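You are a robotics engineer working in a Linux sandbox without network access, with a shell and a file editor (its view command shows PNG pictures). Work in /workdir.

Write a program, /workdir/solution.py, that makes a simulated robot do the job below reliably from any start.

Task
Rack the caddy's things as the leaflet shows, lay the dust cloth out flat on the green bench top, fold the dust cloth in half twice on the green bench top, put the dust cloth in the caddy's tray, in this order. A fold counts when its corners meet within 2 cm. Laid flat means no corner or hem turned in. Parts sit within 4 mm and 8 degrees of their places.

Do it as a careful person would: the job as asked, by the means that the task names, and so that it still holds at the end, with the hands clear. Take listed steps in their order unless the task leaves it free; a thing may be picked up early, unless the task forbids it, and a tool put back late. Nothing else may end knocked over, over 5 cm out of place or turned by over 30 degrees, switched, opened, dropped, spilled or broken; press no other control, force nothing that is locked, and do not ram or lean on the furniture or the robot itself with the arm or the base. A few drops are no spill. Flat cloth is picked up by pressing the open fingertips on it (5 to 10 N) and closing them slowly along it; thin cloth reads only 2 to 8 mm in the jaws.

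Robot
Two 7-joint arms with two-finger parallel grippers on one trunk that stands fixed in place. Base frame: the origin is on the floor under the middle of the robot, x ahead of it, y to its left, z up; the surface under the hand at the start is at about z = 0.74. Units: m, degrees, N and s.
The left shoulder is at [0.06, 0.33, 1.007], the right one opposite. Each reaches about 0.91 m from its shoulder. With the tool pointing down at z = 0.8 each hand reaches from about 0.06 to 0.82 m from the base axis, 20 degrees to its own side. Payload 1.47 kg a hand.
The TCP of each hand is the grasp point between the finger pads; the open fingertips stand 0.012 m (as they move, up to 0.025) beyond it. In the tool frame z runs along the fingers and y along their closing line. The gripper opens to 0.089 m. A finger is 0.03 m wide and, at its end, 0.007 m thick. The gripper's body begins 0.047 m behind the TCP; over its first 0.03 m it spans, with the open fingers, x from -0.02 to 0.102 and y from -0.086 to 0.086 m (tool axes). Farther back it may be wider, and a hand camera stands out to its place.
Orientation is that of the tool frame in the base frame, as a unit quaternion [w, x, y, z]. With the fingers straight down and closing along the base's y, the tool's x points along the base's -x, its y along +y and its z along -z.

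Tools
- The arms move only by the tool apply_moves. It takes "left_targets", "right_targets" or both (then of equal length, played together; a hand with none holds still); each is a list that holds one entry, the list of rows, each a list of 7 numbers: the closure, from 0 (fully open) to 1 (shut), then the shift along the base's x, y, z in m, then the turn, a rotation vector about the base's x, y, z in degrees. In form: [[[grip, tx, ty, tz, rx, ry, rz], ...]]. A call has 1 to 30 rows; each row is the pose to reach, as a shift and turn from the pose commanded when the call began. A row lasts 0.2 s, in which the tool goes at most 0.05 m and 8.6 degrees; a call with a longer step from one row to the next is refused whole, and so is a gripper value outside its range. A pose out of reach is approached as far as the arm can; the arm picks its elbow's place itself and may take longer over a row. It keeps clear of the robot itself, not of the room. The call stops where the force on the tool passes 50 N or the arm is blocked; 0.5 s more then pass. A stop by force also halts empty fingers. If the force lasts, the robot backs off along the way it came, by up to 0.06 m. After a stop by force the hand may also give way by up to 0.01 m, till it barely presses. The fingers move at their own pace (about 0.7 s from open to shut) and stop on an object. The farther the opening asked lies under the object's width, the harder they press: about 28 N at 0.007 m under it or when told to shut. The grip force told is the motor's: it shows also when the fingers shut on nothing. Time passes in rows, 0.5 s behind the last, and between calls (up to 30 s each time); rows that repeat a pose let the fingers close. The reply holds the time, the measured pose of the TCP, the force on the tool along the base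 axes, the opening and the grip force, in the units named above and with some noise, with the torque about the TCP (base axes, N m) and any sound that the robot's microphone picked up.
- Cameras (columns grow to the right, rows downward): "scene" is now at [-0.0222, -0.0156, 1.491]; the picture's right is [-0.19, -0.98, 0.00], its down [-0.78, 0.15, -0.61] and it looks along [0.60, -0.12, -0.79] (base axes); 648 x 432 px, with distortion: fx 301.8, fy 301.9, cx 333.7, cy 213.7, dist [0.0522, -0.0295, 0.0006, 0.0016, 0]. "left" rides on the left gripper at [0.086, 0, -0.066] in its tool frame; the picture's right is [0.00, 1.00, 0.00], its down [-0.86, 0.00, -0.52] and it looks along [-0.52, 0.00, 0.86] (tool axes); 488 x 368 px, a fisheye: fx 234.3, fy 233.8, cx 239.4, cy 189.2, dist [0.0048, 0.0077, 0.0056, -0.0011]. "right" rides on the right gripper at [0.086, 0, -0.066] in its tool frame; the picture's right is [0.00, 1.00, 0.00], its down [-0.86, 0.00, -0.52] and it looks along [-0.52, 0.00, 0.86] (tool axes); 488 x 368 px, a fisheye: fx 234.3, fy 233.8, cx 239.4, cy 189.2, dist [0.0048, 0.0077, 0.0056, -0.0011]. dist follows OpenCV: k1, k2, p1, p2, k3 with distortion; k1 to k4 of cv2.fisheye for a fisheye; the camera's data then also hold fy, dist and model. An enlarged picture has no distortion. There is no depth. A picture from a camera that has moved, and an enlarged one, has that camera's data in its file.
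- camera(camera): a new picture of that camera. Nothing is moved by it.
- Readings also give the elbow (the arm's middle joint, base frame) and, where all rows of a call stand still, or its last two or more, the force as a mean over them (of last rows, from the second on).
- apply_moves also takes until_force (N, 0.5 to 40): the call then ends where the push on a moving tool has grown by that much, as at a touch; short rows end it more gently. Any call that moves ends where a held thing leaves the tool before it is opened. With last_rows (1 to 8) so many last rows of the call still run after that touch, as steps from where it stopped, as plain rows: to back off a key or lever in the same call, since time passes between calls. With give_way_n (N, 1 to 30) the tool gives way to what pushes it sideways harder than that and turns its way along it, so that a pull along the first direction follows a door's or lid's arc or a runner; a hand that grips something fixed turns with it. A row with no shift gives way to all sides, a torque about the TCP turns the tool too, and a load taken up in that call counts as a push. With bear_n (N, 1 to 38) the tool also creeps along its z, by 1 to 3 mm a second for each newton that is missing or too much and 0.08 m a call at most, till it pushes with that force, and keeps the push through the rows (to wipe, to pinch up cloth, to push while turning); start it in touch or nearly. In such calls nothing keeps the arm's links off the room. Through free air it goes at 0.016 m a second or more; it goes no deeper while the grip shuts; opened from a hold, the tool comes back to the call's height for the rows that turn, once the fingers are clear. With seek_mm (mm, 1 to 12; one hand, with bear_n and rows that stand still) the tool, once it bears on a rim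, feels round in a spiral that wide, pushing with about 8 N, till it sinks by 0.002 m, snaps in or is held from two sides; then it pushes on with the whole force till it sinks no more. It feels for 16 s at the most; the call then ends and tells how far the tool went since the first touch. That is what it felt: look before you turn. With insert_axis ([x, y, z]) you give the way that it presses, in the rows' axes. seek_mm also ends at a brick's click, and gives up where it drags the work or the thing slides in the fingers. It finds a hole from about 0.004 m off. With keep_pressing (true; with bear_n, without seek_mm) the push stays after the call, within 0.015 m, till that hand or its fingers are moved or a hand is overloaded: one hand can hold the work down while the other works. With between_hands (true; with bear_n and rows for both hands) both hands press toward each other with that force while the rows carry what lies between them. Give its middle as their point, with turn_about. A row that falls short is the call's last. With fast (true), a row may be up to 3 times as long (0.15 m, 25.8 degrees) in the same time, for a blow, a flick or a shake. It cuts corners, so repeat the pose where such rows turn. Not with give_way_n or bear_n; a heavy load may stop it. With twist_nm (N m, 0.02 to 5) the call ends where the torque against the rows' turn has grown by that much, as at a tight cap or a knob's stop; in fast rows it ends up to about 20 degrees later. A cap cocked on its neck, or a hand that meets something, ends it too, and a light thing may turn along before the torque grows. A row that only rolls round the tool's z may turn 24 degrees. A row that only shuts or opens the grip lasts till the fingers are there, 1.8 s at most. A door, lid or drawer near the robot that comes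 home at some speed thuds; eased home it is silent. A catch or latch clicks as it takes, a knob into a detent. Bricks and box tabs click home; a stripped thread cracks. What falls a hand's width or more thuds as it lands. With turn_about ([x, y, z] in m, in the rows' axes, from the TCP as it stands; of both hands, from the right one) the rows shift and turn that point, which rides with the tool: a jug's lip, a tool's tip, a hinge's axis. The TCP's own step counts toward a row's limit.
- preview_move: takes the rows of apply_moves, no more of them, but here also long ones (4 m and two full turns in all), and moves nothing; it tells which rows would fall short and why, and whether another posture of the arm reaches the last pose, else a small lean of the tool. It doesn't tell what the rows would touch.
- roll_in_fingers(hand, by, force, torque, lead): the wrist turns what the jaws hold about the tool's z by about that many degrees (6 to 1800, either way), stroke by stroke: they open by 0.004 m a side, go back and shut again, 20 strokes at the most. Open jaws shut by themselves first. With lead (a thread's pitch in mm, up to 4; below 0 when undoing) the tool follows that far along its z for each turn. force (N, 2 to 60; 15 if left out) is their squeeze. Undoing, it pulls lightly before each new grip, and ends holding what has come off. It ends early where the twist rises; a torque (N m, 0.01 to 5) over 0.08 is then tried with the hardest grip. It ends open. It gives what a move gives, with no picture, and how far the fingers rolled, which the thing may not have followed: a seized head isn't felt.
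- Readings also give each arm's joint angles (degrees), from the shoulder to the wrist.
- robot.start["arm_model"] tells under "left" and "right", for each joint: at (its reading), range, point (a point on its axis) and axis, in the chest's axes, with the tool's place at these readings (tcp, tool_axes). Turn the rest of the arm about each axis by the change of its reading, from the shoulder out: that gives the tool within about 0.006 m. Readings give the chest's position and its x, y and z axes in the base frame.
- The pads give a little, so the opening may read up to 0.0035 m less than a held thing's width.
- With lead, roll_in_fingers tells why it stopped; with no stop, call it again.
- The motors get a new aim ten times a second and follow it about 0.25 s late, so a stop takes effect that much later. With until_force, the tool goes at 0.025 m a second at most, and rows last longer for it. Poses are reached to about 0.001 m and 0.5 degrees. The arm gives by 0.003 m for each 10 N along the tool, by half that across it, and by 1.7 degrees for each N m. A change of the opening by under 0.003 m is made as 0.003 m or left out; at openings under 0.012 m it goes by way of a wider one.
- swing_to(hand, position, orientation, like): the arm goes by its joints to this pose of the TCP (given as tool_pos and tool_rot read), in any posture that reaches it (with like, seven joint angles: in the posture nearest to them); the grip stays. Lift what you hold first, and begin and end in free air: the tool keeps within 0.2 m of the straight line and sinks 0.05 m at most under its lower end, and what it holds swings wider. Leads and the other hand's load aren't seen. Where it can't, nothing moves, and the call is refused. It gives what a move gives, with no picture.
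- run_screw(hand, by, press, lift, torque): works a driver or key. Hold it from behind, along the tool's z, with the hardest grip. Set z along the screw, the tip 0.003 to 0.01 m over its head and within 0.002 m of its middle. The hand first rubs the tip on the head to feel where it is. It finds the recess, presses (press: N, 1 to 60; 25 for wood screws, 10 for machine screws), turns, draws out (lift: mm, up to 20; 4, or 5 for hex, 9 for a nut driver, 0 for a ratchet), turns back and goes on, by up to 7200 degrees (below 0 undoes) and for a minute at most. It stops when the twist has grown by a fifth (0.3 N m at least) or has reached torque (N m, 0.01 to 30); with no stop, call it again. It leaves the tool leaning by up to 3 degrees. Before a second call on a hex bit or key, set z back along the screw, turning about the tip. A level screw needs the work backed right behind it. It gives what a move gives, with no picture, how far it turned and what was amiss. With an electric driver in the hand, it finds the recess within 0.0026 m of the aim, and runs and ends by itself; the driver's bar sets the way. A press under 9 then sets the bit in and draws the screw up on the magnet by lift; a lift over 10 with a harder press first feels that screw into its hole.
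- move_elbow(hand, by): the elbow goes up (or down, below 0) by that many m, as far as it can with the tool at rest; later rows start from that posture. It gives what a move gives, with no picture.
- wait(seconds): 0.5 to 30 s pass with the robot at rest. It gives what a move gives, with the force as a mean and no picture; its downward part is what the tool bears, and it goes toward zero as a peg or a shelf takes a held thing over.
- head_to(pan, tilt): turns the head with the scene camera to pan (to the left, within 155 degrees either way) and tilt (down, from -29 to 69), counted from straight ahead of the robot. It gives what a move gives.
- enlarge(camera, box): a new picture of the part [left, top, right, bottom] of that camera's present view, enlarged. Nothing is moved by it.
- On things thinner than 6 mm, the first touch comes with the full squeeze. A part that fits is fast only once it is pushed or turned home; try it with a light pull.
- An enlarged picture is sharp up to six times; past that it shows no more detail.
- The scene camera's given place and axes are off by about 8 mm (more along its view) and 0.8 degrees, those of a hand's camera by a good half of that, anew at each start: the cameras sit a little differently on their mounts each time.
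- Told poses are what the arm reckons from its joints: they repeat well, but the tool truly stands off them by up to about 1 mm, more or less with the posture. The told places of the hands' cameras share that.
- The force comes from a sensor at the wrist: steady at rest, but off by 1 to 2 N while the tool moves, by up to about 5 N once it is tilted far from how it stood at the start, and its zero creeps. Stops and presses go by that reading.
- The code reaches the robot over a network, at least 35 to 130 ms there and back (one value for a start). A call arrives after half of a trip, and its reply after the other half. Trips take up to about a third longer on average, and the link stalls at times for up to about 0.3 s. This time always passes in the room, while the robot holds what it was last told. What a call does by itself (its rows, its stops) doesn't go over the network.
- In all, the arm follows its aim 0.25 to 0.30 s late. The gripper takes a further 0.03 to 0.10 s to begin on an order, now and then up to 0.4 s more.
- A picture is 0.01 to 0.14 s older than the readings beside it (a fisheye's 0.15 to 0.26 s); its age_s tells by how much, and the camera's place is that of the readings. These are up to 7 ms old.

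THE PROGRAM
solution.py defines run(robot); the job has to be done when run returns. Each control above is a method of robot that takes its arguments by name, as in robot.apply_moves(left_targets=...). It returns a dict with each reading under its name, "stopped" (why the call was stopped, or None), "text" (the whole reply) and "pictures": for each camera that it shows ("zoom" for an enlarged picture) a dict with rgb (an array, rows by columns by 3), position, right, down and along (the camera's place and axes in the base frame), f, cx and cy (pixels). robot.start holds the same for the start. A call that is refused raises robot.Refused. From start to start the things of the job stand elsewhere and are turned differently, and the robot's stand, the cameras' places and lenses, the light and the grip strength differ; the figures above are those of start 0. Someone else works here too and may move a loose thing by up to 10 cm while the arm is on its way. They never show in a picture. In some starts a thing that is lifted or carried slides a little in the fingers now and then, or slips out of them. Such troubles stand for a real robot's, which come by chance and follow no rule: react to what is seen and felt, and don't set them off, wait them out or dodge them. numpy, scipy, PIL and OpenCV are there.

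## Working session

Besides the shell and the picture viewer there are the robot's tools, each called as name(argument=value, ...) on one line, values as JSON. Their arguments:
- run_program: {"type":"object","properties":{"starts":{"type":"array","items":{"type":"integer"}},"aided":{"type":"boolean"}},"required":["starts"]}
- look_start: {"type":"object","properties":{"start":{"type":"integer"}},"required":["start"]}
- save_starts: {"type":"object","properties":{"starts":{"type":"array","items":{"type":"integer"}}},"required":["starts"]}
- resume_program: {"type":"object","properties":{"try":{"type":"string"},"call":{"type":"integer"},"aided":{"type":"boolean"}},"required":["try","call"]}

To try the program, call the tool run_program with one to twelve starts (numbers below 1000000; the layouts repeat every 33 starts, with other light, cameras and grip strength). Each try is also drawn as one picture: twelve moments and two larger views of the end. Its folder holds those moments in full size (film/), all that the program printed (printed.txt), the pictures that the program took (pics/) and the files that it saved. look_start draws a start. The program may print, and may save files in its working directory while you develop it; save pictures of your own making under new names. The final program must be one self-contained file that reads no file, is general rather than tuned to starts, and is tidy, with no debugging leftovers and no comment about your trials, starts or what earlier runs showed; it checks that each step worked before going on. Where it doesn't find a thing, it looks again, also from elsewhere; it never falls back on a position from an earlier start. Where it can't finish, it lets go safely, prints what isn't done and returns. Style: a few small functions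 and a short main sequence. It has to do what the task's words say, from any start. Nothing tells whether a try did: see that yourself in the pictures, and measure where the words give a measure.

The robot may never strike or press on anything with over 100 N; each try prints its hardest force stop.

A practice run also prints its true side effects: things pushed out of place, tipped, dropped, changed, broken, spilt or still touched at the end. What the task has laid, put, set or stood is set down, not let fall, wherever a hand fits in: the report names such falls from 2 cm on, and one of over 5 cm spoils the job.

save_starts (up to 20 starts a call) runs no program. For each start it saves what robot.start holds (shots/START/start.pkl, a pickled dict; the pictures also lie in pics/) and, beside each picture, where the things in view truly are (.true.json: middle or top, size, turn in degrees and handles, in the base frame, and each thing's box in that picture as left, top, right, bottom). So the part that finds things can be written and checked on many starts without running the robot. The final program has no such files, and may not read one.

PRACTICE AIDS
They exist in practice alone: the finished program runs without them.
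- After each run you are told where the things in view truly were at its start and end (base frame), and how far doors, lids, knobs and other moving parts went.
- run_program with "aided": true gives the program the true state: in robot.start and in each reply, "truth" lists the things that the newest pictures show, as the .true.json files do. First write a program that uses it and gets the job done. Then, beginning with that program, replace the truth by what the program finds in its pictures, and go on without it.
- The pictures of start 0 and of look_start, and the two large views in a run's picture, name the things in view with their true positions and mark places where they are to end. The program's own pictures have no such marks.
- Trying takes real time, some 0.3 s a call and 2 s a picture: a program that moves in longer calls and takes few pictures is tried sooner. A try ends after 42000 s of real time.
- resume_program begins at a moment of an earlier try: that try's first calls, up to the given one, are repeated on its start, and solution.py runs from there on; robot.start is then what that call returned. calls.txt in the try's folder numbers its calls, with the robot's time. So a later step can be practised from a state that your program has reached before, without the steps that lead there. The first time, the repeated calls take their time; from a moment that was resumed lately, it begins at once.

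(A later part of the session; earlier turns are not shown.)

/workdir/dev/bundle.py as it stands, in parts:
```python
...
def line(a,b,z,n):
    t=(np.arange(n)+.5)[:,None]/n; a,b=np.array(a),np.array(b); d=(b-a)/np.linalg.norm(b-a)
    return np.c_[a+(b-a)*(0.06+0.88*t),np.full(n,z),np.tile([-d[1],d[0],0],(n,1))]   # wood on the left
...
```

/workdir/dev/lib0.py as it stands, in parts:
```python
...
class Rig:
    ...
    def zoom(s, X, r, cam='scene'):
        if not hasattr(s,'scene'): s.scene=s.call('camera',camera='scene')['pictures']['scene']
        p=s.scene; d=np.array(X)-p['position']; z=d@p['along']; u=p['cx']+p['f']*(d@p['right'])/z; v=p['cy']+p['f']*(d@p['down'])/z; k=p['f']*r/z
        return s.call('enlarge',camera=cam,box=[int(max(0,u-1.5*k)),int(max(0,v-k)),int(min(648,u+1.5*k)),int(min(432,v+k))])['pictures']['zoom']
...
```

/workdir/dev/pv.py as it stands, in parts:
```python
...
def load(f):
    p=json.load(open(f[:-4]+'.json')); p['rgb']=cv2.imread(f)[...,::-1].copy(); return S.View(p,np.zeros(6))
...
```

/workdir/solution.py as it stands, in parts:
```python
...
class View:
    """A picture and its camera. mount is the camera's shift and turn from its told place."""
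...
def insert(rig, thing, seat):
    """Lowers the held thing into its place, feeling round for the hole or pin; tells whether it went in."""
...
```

View /tmp/slips.png

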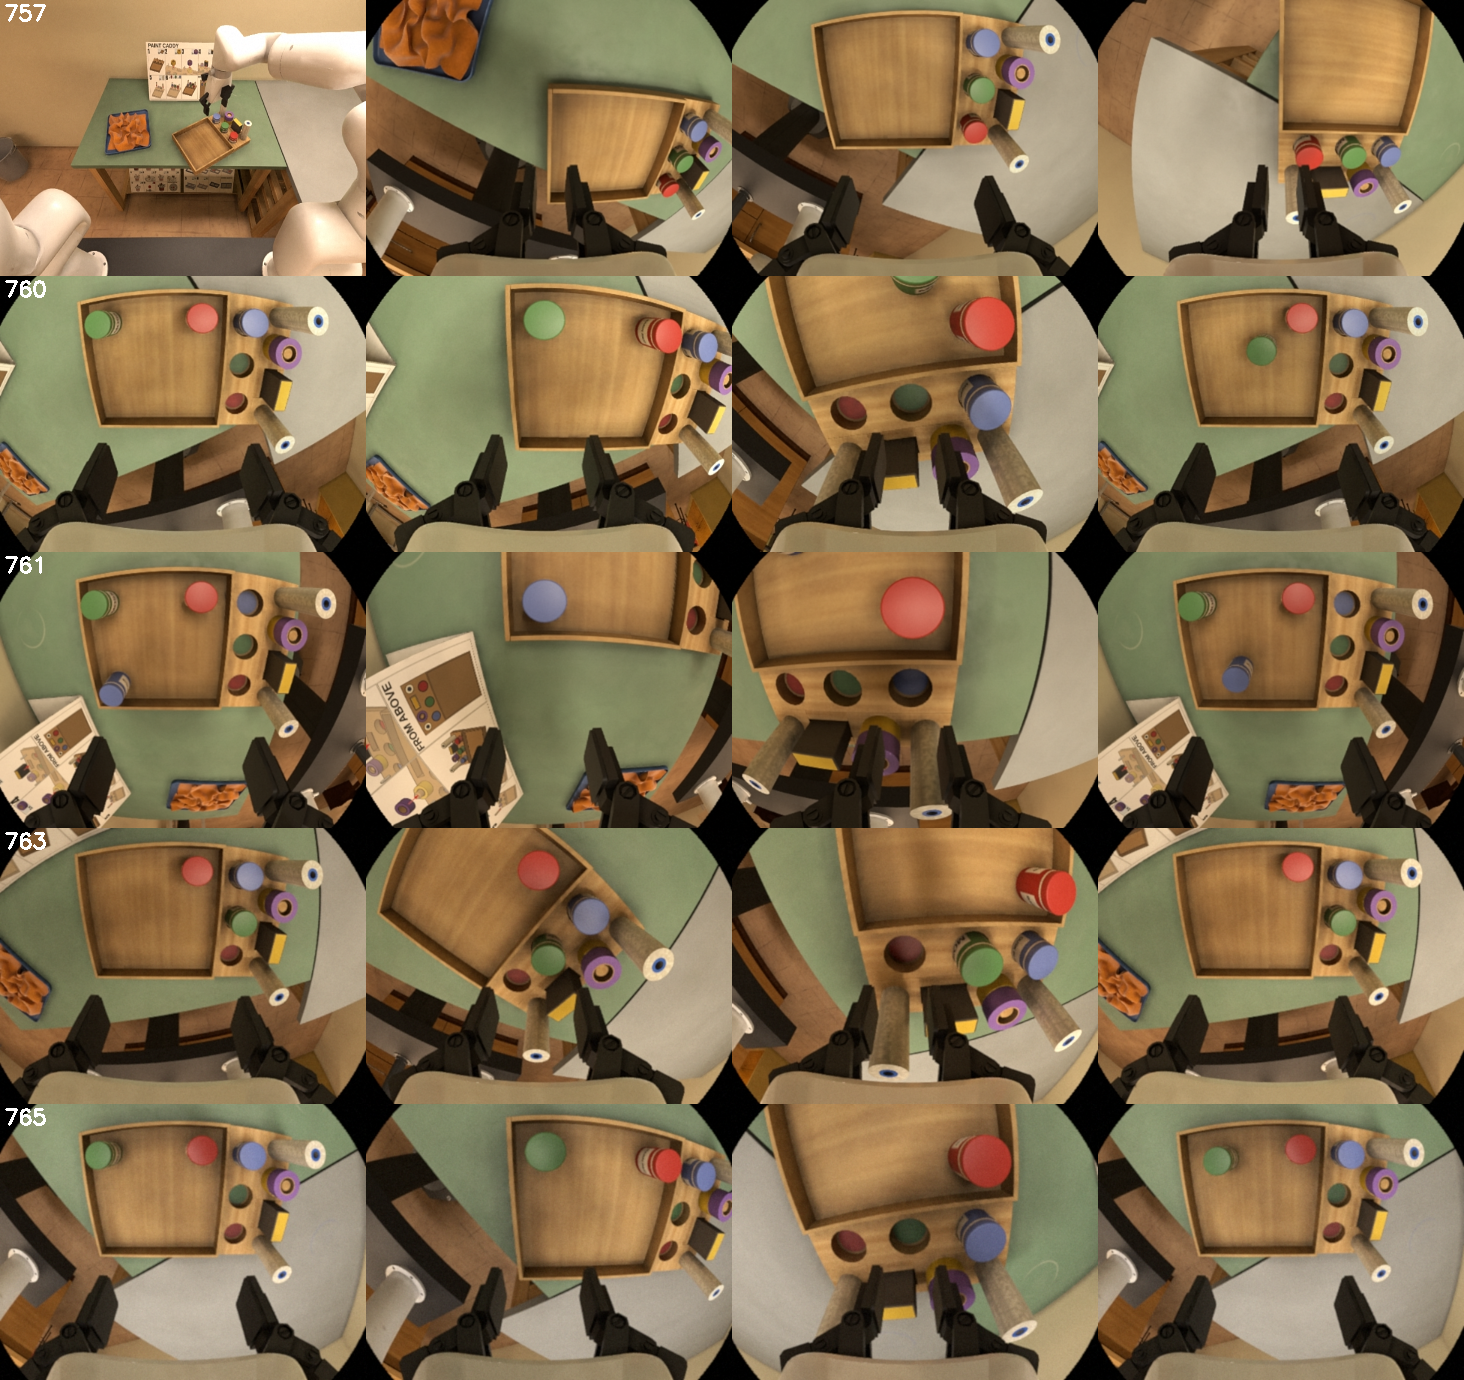

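```bash
cd /workdir; ls runs/071_start757 runs/071_start757/pics | head -120; echo; cat runs/071_start757/printed.txt | head -40; echo; sed -n 1,400p runs/071_start757/calls.txt | cut -c1-170 | sed -n 85,150p; ls dev | head -100
```

```text
runs/071_start757:
calls.txt
film
film.png
pics
printed.txt
solution.py

runs/071_start757/pics:
000_left.json
000_left.png
000_right.json
000_right.png
000_scene.json
000_scene.png
005_scene.json
005_scene.png
009_right.json
009_right.png
011_right.json
011_right.png
015_right.json
015_right.png
017_right.json
017_right.png
019_scene.json
019_scene.png
021_right.json
021_right.png
031_right.json
031_right.png
034_right.json
034_right.png
041_right.json
041_right.png
049_right.json
049_right.png
052_right.json
052_right.png
059_right.json
059_right.png
067_right.json
067_right.png
070_right.json
070_right.png
077_right.json
077_right.png
085_right.json
085_right.png
087_right.json
087_right.png
094_right.json
094_right.png
102_right.json
102_right.png
104_right.json
104_right.png
110_right.json
110_right.png
119_right.json
119_right.png
121_right.json
121_right.png
127_right.json
127_right.png
135_right.json
135_right.png
137_right.json
137_right.png
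143_right.json
143_right.png
151_right.json
151_right.png
153_right.json
153_right.png
159_right.json
159_right.png
166_right.json
166_right.png
167_scene.json
167_scene.png
169_right.json
169_right.png
178_right.json
178_right.png
180_right.json
180_right.png
189_right.json
189_right.png
191_zoom.json
191_zoom.png
193_zoom.json
193_zoom.png
194_scene.json
194_scene.png
196_zoom.json
196_zoom.png
220_zoom.json
220_zoom.png
232_zoom.json
232_zoom.png
247_left.json
247_left.png
249_left.json
249_left.png
253_left.json
253_left.png
270_zoom.json
270_zoom.png
273_right.json
273_right.png
276_right.json
276_right.png
278_zoom.json
278_zoom.png
286_zoom.json
286_zoom.png
293_right.json
293_right.png
301_zoom.json


85 156.7 s apply_moves
86 158.4 s apply_moves
87 164.1 s apply_moves
88 164.3 s camera
89 165.5 s apply_moves
90 168.6 s apply_moves
91 171.0 s apply_moves
92 172.1 s apply_moves
93 173.2 s apply_moves
94 175.2 s apply_moves
95 175.3 s camera
96 177.8 s apply_moves
97 177.9 s camera
98 179.6 s apply_moves
99 181.3 s apply_moves
100 183.2 s apply_moves
101 190.1 s apply_moves
102 190.2 s camera
103 191.5 s apply_moves
104 194.6 s apply_moves
105 195.9 s apply_moves
106 197.0 s apply_moves
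107 199.1 s apply_moves
108 203.2 s apply_moves
109 203.4 s camera
110 205.4 s apply_moves
111 205.6 s camera
112 207.2 s apply_moves
113 209.2 s apply_moves
114 210.5 s apply_moves
115 217.4 s apply_moves
116 217.5 s camera
117 218.6 s apply_moves
118 221.9 s apply_moves
119 223.2 s apply_moves
120 224.7 s apply_moves
121 226.0 s apply_moves
122 229.1 s apply_moves
123 229.3 s camera
124 231.5 s apply_moves
125 231.6 s camera
126 233.3 s apply_moves
127 235.1 s apply_moves
128 236.9 s apply_moves
129 242.2 s apply_moves
130 242.3 s camera
131 243.4 s apply_moves
132 246.7 s apply_moves
133 248.1 s apply_moves
134 249.6 s apply_moves
135 250.9 s apply_moves
136 254.0 s apply_moves
137 254.1 s camera
138 254.5 s camera
139 256.5 s apply_moves
140 256.7 s camera
141 258.1 s apply_moves
142 259.7 s apply_moves
143 261.0 s apply_moves
144 266.7 s apply_moves
145 267.8 s apply_moves
146 269.3 s apply_moves
147 271.2 s apply_moves
148 271.3 s camera
149 275.6 s apply_moves
150 275.7 s camera
br.py
brief.py
build.sh
bundle.py
cam.py
cl0.py
cl1.py
cl2.py
cl3.py
cl4.py
cu.py
cz.py
debug.py
dr.py
e_sight_054.py
ed.py
en.py
en2.py
ends.txt
f_cloth_019.py
f_cloth_020.py
f_cloth_021.py
f_cloth_023.py
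f_cloth_024.py
f_cloth_025.py
f_cloth_038.py
f_cloth_045.py
f_cloth_054.py
f_cloth_058.py
fake.py
final.sh
final_v1.py
final_v10.py
final_v3.py
final_v4.py
final_v5.py
final_v6.py
final_v7.py
final_v8.py
final_v9.py
fs.py
fz.py
judge.py
k.py
k2.py
kc.sh
kcheck.py
kin.py
l.py
l2.py
last.sh
lib0.py
load.py
logs.sh
lost.py
lz.py
m_029.py
m_034.py
m_035.py
m_036.py
m_037.py
m_044.py
m_045.py
m_048.py
m_049.py
m_050.py
m_051.py
m_052.py
m_056.py
m_057.py
m_062.py
m_069.py
m_14.py
m_all.py
m_cloth.py
m_drop.py
m_kin.py
m_r1.py
m_r2.py
m_rack.py
m_sl.py
m_sv.py
m_sw.py
m_turn.py
maps.py
mo.py
multi.py
mz.py
mz2.py
nat.py
old027
pa.py
pc.py
pc2.py
pf.py
pk.py
plans.py
pv.py
pw.py
px.py
```

View /tmp/packets.png

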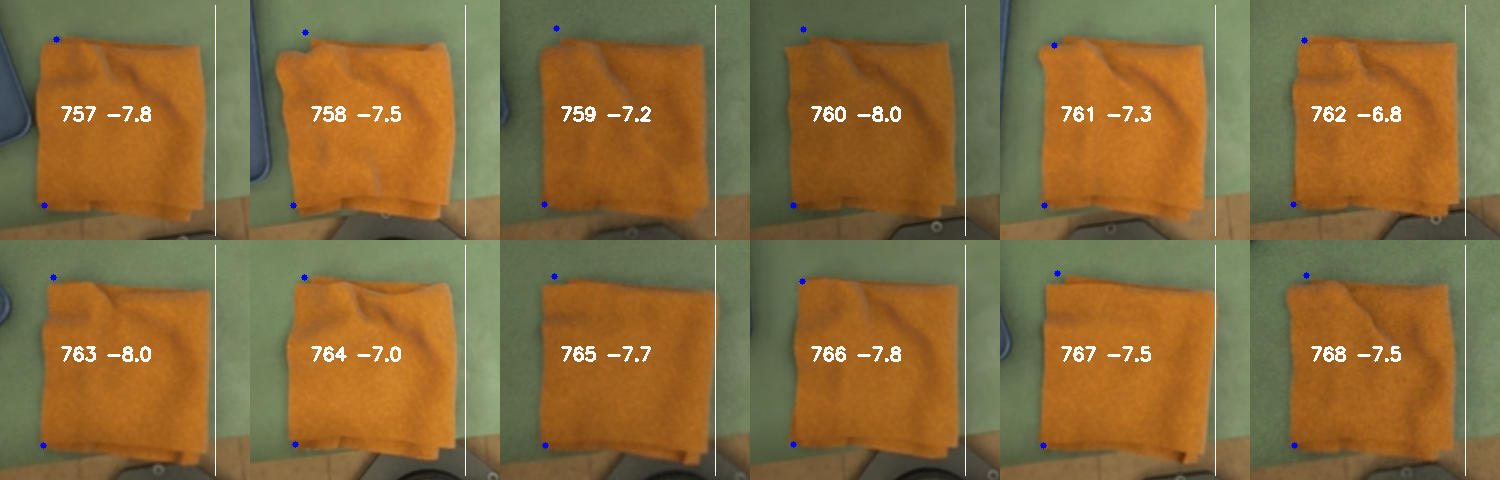

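```bash
cd /workdir; grep -l "packets.png" dev/*.py dev/*.sh; for f in $(grep -l "packets.png" dev/*.py); do echo "== $f"; cat $f; done; sed -n 1,400p runs/071_start757/calls.txt | cut -c1-100 | sed -n 160,200p
```

```text
160 291.0 s enlarge
161 293.0 s apply_moves
162 293.1 s enlarge
163 293.3 s camera
164 296.0 s apply_moves
165 296.1 s enlarge
166 298.7 s swing_to
167 301.6 s swing_to
168 303.3 s apply_moves
169 305.7 s apply_moves
170 308.2 s apply_moves
171 309.6 s apply_moves
172 316.9 s apply_moves
173 318.8 s apply_moves
174 320.6 s apply_moves
175 323.6 s apply_moves
176 327.3 s apply_moves
177 329.8 s apply_moves
178 334.5 s apply_moves
179 336.0 s apply_moves
180 337.5 s apply_moves
181 338.7 s apply_moves
182 342.1 s swing_to
183 344.7 s swing_to
184 346.0 s apply_moves
185 348.2 s apply_moves
186 348.4 s enlarge
187 352.3 s apply_moves
188 354.1 s apply_moves
189 356.0 s apply_moves
190 357.2 s apply_moves
191 360.5 s apply_moves
192 362.6 s apply_moves
193 365.8 s swing_to
194 369.2 s swing_to
195 370.7 s apply_moves
196 372.8 s apply_moves
197 372.9 s enlarge
198 377.0 s apply_moves
199 378.7 s apply_moves
200 380.3 s apply_moves
```

```bash
cd /workdir; grep -n "^def " solution.py | sed -n 1,200p
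```

```text
29:def unit(angle):
33:def heading(vector):
37:def wrap(angle, about=0.0, period=360.0):
41:def distance(a, b):
45:def turned(points, angle):
49:def placed(points, frame):
87:def between(start, end, share):
91:def bearing(hand, xy):
95:def reaches(hand, pose):
103:def in_reach(hand, pose, way=None, headroom=0.0):
261:def grid(centre, half, cell):
267:def chroma(rgb):
272:def likeness(rgb, colour, spread):
276:def bench_colour(view):
284:def side_edges(corners, z, count):
293:def box_edges(centre, half, z, count, hole=False):
298:def round_edges(centre, radius, z, count, hole=False):
303:def edges_at(edges, frame):
307:def match_edges(shade, points, edges, yaws):
323:def trace_edges(view, shade, edges, mount, span):
343:def fit_edges(views, shading, edges, frame, spans, mount_play=1e-6):
425:def woodiness(rgb):
429:def search_caddy(view, centre, half):
438:def fit_caddy(view, guess):
446:def find_top(view, thing, z, centre, half, avoid=(), least=0.35):
508:def overview(frame, yaw):
512:def find_caddy(rig):
520:def calibrate(rig):
537:def survey_caddy(rig, guess, racked=()):
566:def gaps(pose, obstacles, load=None):
579:def clearance(pose, obstacles):
583:def clearest(pose, turns, obstacles, like):
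590:def riding(pose, frame, goal):
597:def wall_hold(survey, goal):
613:def push_caddy(rig, survey, goal):
631:def slide_caddy(rig, survey, goal):
640:def racking_spot(survey, edge):
653:def free_hold(thing, spot, obstacles, like):
658:def make_room(rig, thing, hold, obstacles):
672:def take(rig, thing, survey):
694:def carry(rig, thing, end, survey):
716:def insert(rig, thing, seat):
735:def over_place(rig, thing, survey):
750:def put(rig, thing, survey):
762:def rack_things(rig, survey, edge):
834:def bench_edge(view, y):
845:def nearest_obstacle(view, zone):
872:def finger_end(width):
877:def with_width(pose, width, still):
885:def poses(rig, hands=SIDE):
889:def follow(rig, pairs, **options):
893:def check_cloth_held(rig, hands):
898:def withdraw(rig):
907:def set_down(rig):
917:def look_down(rig, xy, yaw=0.0, hand="right"):
924:def find_heap(rig, edge):
928:def see_cloth(rig, zone):
934:def see_corner(rig, strip, side, turn):
945:def see_strip(rig, strip):
954:def see_packet(rig, zone):
963:def pressing(hand, xy, z, yaw, width, lean=0):
974:def touch_down(rig, holds, gap):
982:def pinch(rig, holds, gap):
996:def push_back_leaflet(rig, zone):
1013:def pinch_corners(rig, xy):
1025:def hang_and_lay(rig, zone):
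1054:def draw(rig, ends, shifts):
1061:def draw_in(rig, zone):
1076:def spread_cloth(rig, zone):
1091:def pinch_middle(rig, outline):
1100:def fold_once(rig, zone):
1122:def free_crease(rig, hand):
1130:def hem_hold(hand, zone, y):
1138:def grip_hem(rig, hand, hold):
1150:def free_hem(rig, hand, back):
1157:def fold_again(rig, zone, strip):
1186:def draw_to_edge(rig, zone):
1200:def lift_packet(rig, hold):
1210:def over_tray(caddy, x, y, z, lean):
1218:def carry_packet(rig, survey):
1228:def lay_packet(rig, caddy):
1249:def clear_zone(rig, survey, edge):
1259:def fold_twice(rig, zone, outline):
1267:def stow_packet(rig, zone, survey):
1280:def do_job(rig):
1298:def run(robot):
```

```bash
cd /workdir; sed -n 150,260p solution.py; sed -n 914,962p solution.py; sed -n 1155,1310p solution.py; cat dev/pk.py | head -60
```

```text
        """Whether the fingers have shut on nothing."""
        return self.gap(hand) < 0.0006

    def move(self, paths, step=0.044, turn=8.0, rest=0, roll=False, resumes=12, **options):
        """Leads each hand through its pose or list of poses. Tells whether until_force ended it.

        A hand never turns its camera toward its own shoulder, unless roll asks for the shortest turns.
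        """
        keys = np.stack([np.vstack([self.pose(hand), path]) for hand, path in paths.items()], axis=1)
        for k, hand in enumerate(paths):
            yaws = [wrap(key[3], bearing(hand, key[:2])) for key in keys[:, k]]
            keys[:, k, 3] = np.unwrap(yaws, period=360) if roll else yaws
        rows = []
        for a, b in zip(keys, keys[1:]):
            count = max(1, distance(a[:, :3], b[:, :3]).max() / step, distance(a[:, 3:6], b[:, 3:6]).max() / turn)
            rows += list(np.linspace(a, b, int(np.ceil(count)) + 1)[1:])
        rows += [keys[-1]] * rest
        origin = keys[0]
        while rows:
            count = next((n for n, row in enumerate(rows) if n == 30 or abs(row - origin)[:, 3].max() > 160), len(rows))
            stop = self._play(list(paths), origin, rows[:count], options) or ""
            if "left the tool" in stop and resumes:  # callers check their grip once the move is over
                left = np.array(rows[int(re.search(r"row (\d+)", stop)[1]) - 1:])
                return self.move(dict(zip(paths, left.swapaxes(0, 1))), step, turn, 0, roll, resumes - 1, **options)
            if "as much as was asked" in stop:
                return True
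            if stop:
                raise Failed(stop)
            origin, rows = rows[count - 1], rows[count:]
        return False

    def _play(self, hands, origin, rows, options):
        targets = {}
        for k, hand in enumerate(hands):
            start, poses = Pose(*origin[k]), [Pose(*row[k]) for row in rows]
            targets[hand + "_targets"] = [np.array([
                [np.clip(1 - p.width / OPEN, 0, 1), *(p.tcp - start.tcp),
                 *(p.rotation * start.rotation.inv()).as_rotvec(degrees=True)] for p in poses]).tolist()]
            self.widths[hand] = poses[-1].width
        return self.call("apply_moves", **targets, **options)["stopped"]

    def grip(self, hand, width):
        self.move({hand: self.pose(hand).but(width=width)})

    def let_go(self, hand, width, height):
        self.grip(hand, width)
        pose = self.pose(hand)
        self.move({hand: [pose.moved(up=0.03), in_reach(hand, pose.but(z=max(height, pose.z + 0.04)))]})

    def swing(self, hand, pose, like=None):
        """Goes to the pose by the joints; where the arm finds no way, both ends move to its own side."""
        way, aside = bearing(hand, pose.xy), (0, 0.03 * SIDE[hand])
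        like = like or [-SIDE[hand] * way, 10, 0, 100, 0, 70, SIDE[hand] * wrap(pose.yaw - way)]
        for _ in range(4):
            with suppress(Failed):
                return self.call("swing_to", hand=hand, position=pose.tcp.tolist(), like=[float(a) for a in like],
                                 orientation=np.roll(pose.rotation.as_quat(), 1).tolist())
            self.move({hand: in_reach(hand, self.pose(hand).moved(aside, 0.04))})
            pose = pose.moved(aside)
        raise Failed(f"the {hand} arm found no way")

    def park(self, hand):
        self.swing(hand, Pose(0.22, 0.68 * SIDE[hand], 1.06, 65 * SIDE[hand]))

    def view(self, camera, box=None):
        if box is None:
            picture = self.call("camera", camera=camera)["pictures"][camera]
        else:
            picture = self.call("enlarge", camera=camera, box=box)["pictures"]["zoom"]
        view = View(picture, self.mounts[camera])
        if camera not in self.gains:
            self.gains[camera] = BENCH_COLOUR / bench_colour(view)
        view.rgb *= self.gains[camera]
        return view


# ------------------------------------------------------------------- vision

BENCH_COLOUR = np.array([105, 120, 85], np.float32)  # all pictures are balanced to this


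class View:
    """A picture and its camera. mount is the camera's shift and turn from its told place."""

    def __init__(self, picture, mount):
        self.picture, self.mount = picture, mount
        self.rgb = picture["rgb"].astype(np.float32) + 1
        self.axes = np.array([picture["right"], picture["down"], picture["along"]])
        self.position = np.array(picture["position"])

    def pixels(self, points, mount=None):
        mount = self.mount if mount is None else mount
        local = ((points - self.position) @ self.axes.T - mount[:3]) @ Rotation.from_rotvec(mount[3:]).as_matrix()
        flat = local[..., :2] / np.maximum(local[..., 2:], 1e-3)
        radius = np.linalg.norm(flat, axis=-1, keepdims=True) + 1e-9
        model, k = self.picture.get("model"), self.picture.get("dist")
        if model == "fisheye":
            angle = np.arctan(radius)
            flat = flat * angle / radius * np.polyval([*k[::-1], 1], angle ** 2)
        elif model == "radial":
            square, skew = np.minimum(radius ** 2, 2.5), np.array([k[3], k[2]])
            flat = flat * (np.polyval([k[4], k[1], k[0], 1], square) + 2 * (flat @ skew)[..., None]) + square * skew
        focus = [self.picture["f"], self.picture.get("fy", self.picture["f"])]
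        return flat * focus + [self.picture["cx"], self.picture["cy"]]

    def plan(self, points, z):
        """The colours at these points of a level plane; black outside the picture."""
        pixels = self.pixels(np.dstack([points, np.full(points.shape[:2], z)]))
        return cv2.remap(self.rgb, pixels.astype(np.float32), None, cv2.INTER_LINEAR)


        rig.let_go(hand, min(rig.gap(hand) + 0.015, OPEN), HOVER_Z)


def look_down(rig, xy, yaw=0.0, hand="right"):
    pose = Pose(*xy - 0.045 * unit(yaw), 1.045, yaw, *12 * unit(yaw))
    too_far = distance(pose.xy, SHOULDER[hand][:2]) - 0.82
    rig.move({hand: in_reach(hand, pose.moved(-max(too_far, 0) * unit(yaw)), unit(yaw))}, rest=1)
    return rig.view(hand, VIEW_BOX)


def find_heap(rig, edge):
    return Outline(rig.view("scene"), (edge + 0.26, 0.2), (0.25, 0.45), 0.76)


def see_cloth(rig, zone):
    withdraw(rig)
    middle = np.array([zone.edge + CLOTH / 2, zone.y])
    return Outline(look_down(rig, middle), middle, CLOTH / 2 + 0.04, BENCH_Z + 0.002)


def see_corner(rig, strip, side, turn):
    """Looks at the strip's corner on this side from close by, with the left hand turned so; gives it and the view."""
    guess, yaw = np.r_[placed((0, side * CLOTH / 2), strip), strip[2]], strip[2] + turn
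    lean = 20 * (side < 0)  # away from the right hand
    up, back = 0.14 * unit(lean)
    spot = placed((-back, 0), guess) - CAMERA_OFFSET * unit(yaw)
    rig.move({"left": Pose(*spot, BENCH_Z + up, yaw, *lean * unit(strip[2]))}, rest=1)
    view = rig.view("left")
    return Outline(view, guess[:2], 0.045, BENCH_Z + 0.002, strip[2], darkest=0.55).square_corner(guess), view


def see_strip(rig, strip):
    """Measures the frame of the middle of the hems. The camera's error cancels between looks turned both ways."""
    rig.move({"left": in_reach("left", rig.pose("left").moved(0.03 * LEFT, 0.06))})
    (left, _), (right, _), (again, view) = (see_corner(rig, strip, *way) for way in ((1, -90), (-1, -90), (1, 90)))
    if Outline(view, placed((0.09, 0.12), strip), (0.13, 0.09), BENCH_Z + 0.004, strip[2]).size[0] > CLOTH / 2 + 0.02:
        raise Failed("the hems of the first fold do not meet")
    return np.r_[(right + again) / 2, heading(left - right) - 90]


def see_packet(rig, zone):
    """Looks at the cloth after its second fold."""
    middle = np.array([zone.edge + 0.05, zone.y + CLOTH / 4])
    packet = Outline(look_down(rig, middle), middle, 0.2, BENCH_Z + 0.005)
    if packet.size.max() > CLOTH / 2 + 0.02:
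        raise Failed("the hems of the second fold do not meet")
    return packet




def fold_again(rig, zone, strip):
    """Turns the right half of the strip over onto its left half, by its hems and its crease."""
    strip = see_strip(rig, strip)
    way = strip[2]
    grip_hem(rig, "left", hem_hold("left", zone, placed((0, FLAP - CLOTH / 2), strip)[1]))
    near, far = rig.pose("left"), rig.pose("right").but(lean_x=0, lean_y=0)

    def mirrored(pose, spring):
        return (*placed(turned(pose.xy - strip[:2], -way) * (1, -1) + spring, strip), BENCH_Z)

    near_goal = Pose(*mirrored(near, (0.003, 0)), 270 + 2 * way, *min(near.lean_x, 38) * unit(2 * way), 0)
    far_goal = Pose(*mirrored(far, (-0.006, -0.013)), far.yaw - 180, width=0)

    def pair(share, turn, *heights):
        left, right = (between(a, b, share).but(z=BENCH_Z + z, yaw=between(a, b, turn).yaw)
                       for a, b, z in zip((near, far), (near_goal, far_goal), heights))
        slack = 0.026 * np.sin(np.pi * turn)  # turning the holds takes up cloth, and a taut band pleats
        return {"left": left, "right": in_reach("right", right.moved(-slack * unit(way)))}

    rise = ((0.02, 0.1, 0.025, 0.025), (0.1, 0.35, 0.065, 0.065), (0.25, 0.6, 0.11, 0.095), (0.5, 0.85, 0.13, 0.115))
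    fall = ((0.6, 0.95, 0.126, 0.111), (0.75, 1, 0.108, 0.093), (0.9, 1, 0.072, 0.06), (0.97, 1, 0.048, 0.038),
            (1, 1, 0.034, 0.026), (1, 1, 0.016, 0.016))
    for keys in (rise, fall):
        follow(rig, [pair(*key) for key in keys], step=0.02, roll=True)
    check_cloth_held(rig, SIDE)
    free_crease(rig, "right")
    free_hem(rig, "left", -unit(way))


def draw_to_edge(rig, zone):
    """Draws the folded cloth along till its corners jut over the edge; gives a hold on them."""
    for _ in range(3):
        packet = see_packet(rig, zone)
        hold = hem_hold("right", zone, packet.corner(NEAR, 1)[1] - INSET)
        jut = zone.edge - packet.near_side(hold.y)
        if jut > HEM_GRIP - 0.003:
            return hold
        end = in_reach("right", Pose(zone.edge + 0.022, hold.y - 0.015, BENCH_Z + 0.008, 90, 10, 0, 0), AWAY, 0.06)
        draw(rig, {"right": end}, {"right": (jut - HEM_GRIP - (hold.z - BENCH_Z)) * AWAY})
        rig.move({"right": rig.pose("right").moved(up=0.04)}, step=0.015)
    raise Failed("the folded cloth would not slide to the edge")


def lift_packet(rig, hold):
    """Takes the folded cloth by its four corners."""
    grip_hem(rig, "right", hold)
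    hold = rig.pose("right")
    way = ((0.01, 0, 0.04, 50), (0.06, -0.03, 0.13, 35), (0.1, -0.06, 0.23, 20), (0.06, -0.06, 0.35, 15))
    rig.move({"right": [in_reach("right", hold.moved((x, y), z).but(lean_x=min(lean, hold.lean_x)))
                        for x, y, z, lean in way]}, step=0.02)
    check_cloth_held(rig, ["right"])


def over_tray(caddy, x, y, z, lean):
    """A pose of the hand that holds the packet over the tray, with the rack not behind it."""
    ahead = bearing("right", caddy[:2])
    yaw = min(wrap(caddy[2] + np.array([0, 90, 180]), ahead), key=lambda yaw: abs(yaw - ahead + 25))
    xy = placed((x, y + CLOTH / 4 - INSET), np.r_[caddy[:2], yaw])
    return in_reach("right", Pose(*xy, TRAY_Z + z, yaw + 90, *lean * unit(yaw), 0))


def carry_packet(rig, survey):
    """Hangs the packet over the tray, following the caddy if that has been moved."""
    for _ in range(3):
        rig.move({"right": over_tray(survey.frame, 0.05, -0.06, 0.345, 15)}, step=0.025, rest=1)
        frame = fit_caddy(rig.view("right"), survey.frame)
        if frame is None or distance(frame[:2], survey.frame[:2]) < 0.01:
            return
        survey.follow(frame)


def lay_packet(rig, caddy):
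    """Lays the hanging packet in the middle of the tray.

    One finger pins the packet to the tray while the other lets its corners fall back.
    """
    rig.move({"right": over_tray(caddy, 0.083, -0.065, 0.22, 15)}, step=0.025, rest=1)
    way = ((0.083, -0.065, 0.175, 15), (0.053, -0.052, 0.15, 17), (0.003, -0.025, 0.1, 20),
           (-0.027, 0.002, 0.05, 20), (-0.042, 0.004, 0.028, 16), (-0.05, -0.004, 0.016, 12))
    rig.move({"right": [over_tray(caddy, *key) for key in way]}, step=0.015)
    end = over_tray(caddy, -0.05, -0.004, 0.004, 12)
    rig.move({"right": end}, step=0.004, until_force=2)
    check_cloth_held(rig, ["right"])
    back = unit(end.yaw + 90)
    opening = [with_width(rig.pose("right"), width, -back) for width in np.linspace(0.012, 0.034, 5)]
    rig.move({"right": opening}, rest=2)
    away = ((0.004, 0.015), (0.012, 0.06), (0.012, 0.16))
    rig.move({"right": [in_reach("right", opening[-1].moved(x * back, z)) for x, z in away]}, step=0.01)


# ------------------------------------------------------------------ the job

def clear_zone(rig, survey, edge):
    """Makes room for the spread cloth between its heap and the caddy; gives that zone and the new survey."""
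    caddy_limit = placed(CADDY_CORNERS, survey.frame)[:, 1].max() + CLOTH / 2 + 0.05
    y = min(find_heap(rig, edge).rim[:, 1].min() - CLOTH / 2 - 0.045, np.clip(caddy_limit, -0.05, 0))
    survey = slide_caddy(rig, survey, survey.frame - (0, max(caddy_limit - y, 0), 0))
    zone = Zone(bench_edge(look_down(rig, np.array([edge + 0.15, y])), y), y)
    push_back_leaflet(rig, zone)
    return zone, survey


def fold_twice(rig, zone, outline):
    """Folds the spread cloth; gives the outline of the packet."""
    pinch_middle(rig, outline)
    fold_again(rig, zone, fold_once(rig, zone))
    withdraw(rig)
    return see_packet(rig, zone)


def stow_packet(rig, zone, survey):
    """Lays the folded cloth in the caddy's tray; gives the survey made before."""
    survey = survey_caddy(rig, survey.frame, survey.racked)
    lift_packet(rig, draw_to_edge(rig, zone))
    carry_packet(rig, survey)
    lay_packet(rig, survey.frame)
    tray = survey.frame[:2]
    laid = Outline(look_down(rig, tray, bearing("right", tray)), tray, 0.105, TRAY_Z + 0.005, survey.frame[2])
    if laid.area < 0.15 * CLOTH ** 2:
        raise Failed("the cloth does not lie in the tray")
    return survey


def do_job(rig):
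    """Does the steps one after another, pausing after each."""
    rig.park("left")
    survey = survey_caddy(rig, calibrate(rig))
    home, edge = survey.frame, bench_edge(rig.view("scene"), 0)
    survey = rack_things(rig, survey, edge)
    yield
    zone, survey = clear_zone(rig, survey, edge)
    outline = spread_cloth(rig, zone)
    yield
    fold_twice(rig, zone, outline)
    yield
    survey = stow_packet(rig, zone, survey)
    yield
    slide_caddy(rig, survey, home)
    yield


def run(robot):
    rig = Rig(robot)
    to_do = ["rack the things", "lay the cloth flat", "fold it twice", "put it in the tray", "slide the caddy back"]
    try:
        for _ in do_job(rig):
            to_do.pop(0)
    except Exception as failure:
        print(f"Stopped, because {failure}. Not done: {', '.join(to_do)}.")
        with suppress(Failed):
            set_down(rig)
    for hand in SIDE:
        with suppress(Failed):
            rig.park(hand)
"""pk.py RUN starts idx ncols scale: scene zooms only"""
import sys,glob,json
from cam import *
ims=[]
for s in sys.argv[2].split(','):
    fs=[f for f in sorted(glob.glob(f'/workdir/runs/{sys.argv[1]}_start{s}/pics/*zoom.png')) if json.load(open(f[:-4]+'.json'))['position'][2]>1.3]
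    for i in map(int,sys.argv[3].split(',')):
        try: f=fs[i]
        except IndexError: ims.append(np.zeros_like(ims[-1])); continue
        im=cv2.imread(f); k=float(sys.argv[5])*640/im.shape[1]
        im=cv2.resize(im,None,fx=k,fy=k,interpolation=cv2.INTER_AREA); cv2.putText(im,s+':'+f.split('/')[-1][:3],(3,14),0,0.45,(0,255,255),1); ims.append(im)
cv2.imwrite('/tmp/a.png',tile(ims,int(sys.argv[4])))
```

```bash
cd /workdir; for s in 757 758 759 760 768; do echo $s; ls runs/071_start$s/pics | grep png | tail -14 | tr '\n' ' '; echo; done; python3 -c "
import json;print(json.load(open(sorted(__import__('glob').glob('runs/071_start759/pics/*zoom.json'))[-1])))"
```

```text
757
220_zoom.png 232_zoom.png 247_left.png 249_left.png 253_left.png 270_zoom.png 273_right.png 276_right.png 278_zoom.png 286_zoom.png 293_right.png 301_zoom.png 303_right.png 312_right.png 
758
178_zoom.png 202_zoom.png 214_zoom.png 230_left.png 232_left.png 235_left.png 253_zoom.png 255_right.png 257_zoom.png 265_zoom.png 273_right.png 280_zoom.png 283_right.png 292_right.png 
759
180_zoom.png 204_zoom.png 216_zoom.png 232_left.png 234_left.png 237_left.png 255_zoom.png 257_right.png 259_zoom.png 267_zoom.png 277_right.png 284_zoom.png 287_right.png 295_right.png 
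760
173_zoom.png 174_scene.png 176_zoom.png 200_zoom.png 212_zoom.png 228_left.png 230_left.png 234_left.png 251_zoom.png 254_right.png 256_zoom.png 263_zoom.png 271_right.png 279_zoom.png 
768
173_zoom.png 197_zoom.png 209_zoom.png 225_left.png 227_left.png 231_left.png 248_zoom.png 251_right.png 253_zoom.png 260_zoom.png 268_right.png 276_zoom.png 278_right.png 286_right.png 
{'position': [0.5506, -0.505, 1.1518], 'right': [-0.3347, -0.9424, 0.0062], 'down': [-0.8904, 0.3184, 0.3252], 'along': [-0.3084, 0.1032, -0.9456], 'f': 211.3, 'cx': 242.5, 'cy': 290.7, 'age_s': 0.178}
```

```bash
cd /workdir; cat > /tmp/crease.py <<'E'
import sys,glob,json,cv2,numpy as np
sys.path.insert(0,'/workdir')
import solution as S
tiles=[]
for s in range(757,769):
    d=f'/workdir/runs/071_start{s}/pics/'
    fs=sorted(glob.glob(d+'*.png'))
    last_left=max(i for i,f in enumerate(fs) if f.endswith('_left.png'))
    f=next(f for f in fs[last_left:] if f.endswith('zoom.png'))
    pic=json.load(open(f[:-4]+'.json')); pic['rgb']=cv2.imread(f)[...,::-1]
    v=S.View(pic,np.zeros(6)); z=S.BENCH_Z+0.004
    def plan(cx,cy,half,cell):
        n=int(2*half/cell); u=(np.arange(n)-n/2)*cell
        P=np.dstack(np.broadcast_arrays((cx-u)[:,None],(cy-u)[None,:]))
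        return v.plan(P,z),P
    c=np.array(pic['position']); a=np.array(pic['along']); g=c+a*(z-c[2])/a[2]
    im,P=plan(g[0],g[1],0.22,0.001)
    m=((im[...,0]>1.35*im[...,1])&(im[...,1]>1.9*im[...,2])&(im[...,0]>110)).astype(np.uint8)
    m=cv2.morphologyEx(m,cv2.MORPH_OPEN,np.ones((5,5),np.uint8))
    n,l,st,_=cv2.connectedComponentsWithStats(m); k=1+np.argmax(st[1:,4]); pts=P[l==k]
    corner=pts[np.argmax(pts[:,0]+pts[:,1])]
    im,_=plan(corner[0]-0.008,corner[1]-0.018,0.045,0.00025)
    im=np.clip(im*(215/np.percentile(im[...,0],95)),0,255).astype(np.uint8)[...,::-1].copy()
    for t in range(0,361,40):
        cv2.line(im,(t,0),(t,8),(255,255,255),1); cv2.line(im,(0,t),(8,t),(255,255,255),1)
    cv2.line(im,(260,340),(340,340),(255,255,255),2); cv2.putText(im,'2 cm',(275,332),0,0.5,(255,255,255),1)
    cv2.putText(im,str(s),(15,350),0,0.7,(255,255,255),2); tiles.append(im[:360,:360])
cv2.imwrite('/tmp/crease.png',np.vstack([np.hstack(tiles[i:i+4]) for i in (0,4,8)]))
E
python3 /tmp/crease.py
```

```text
(no output)
```

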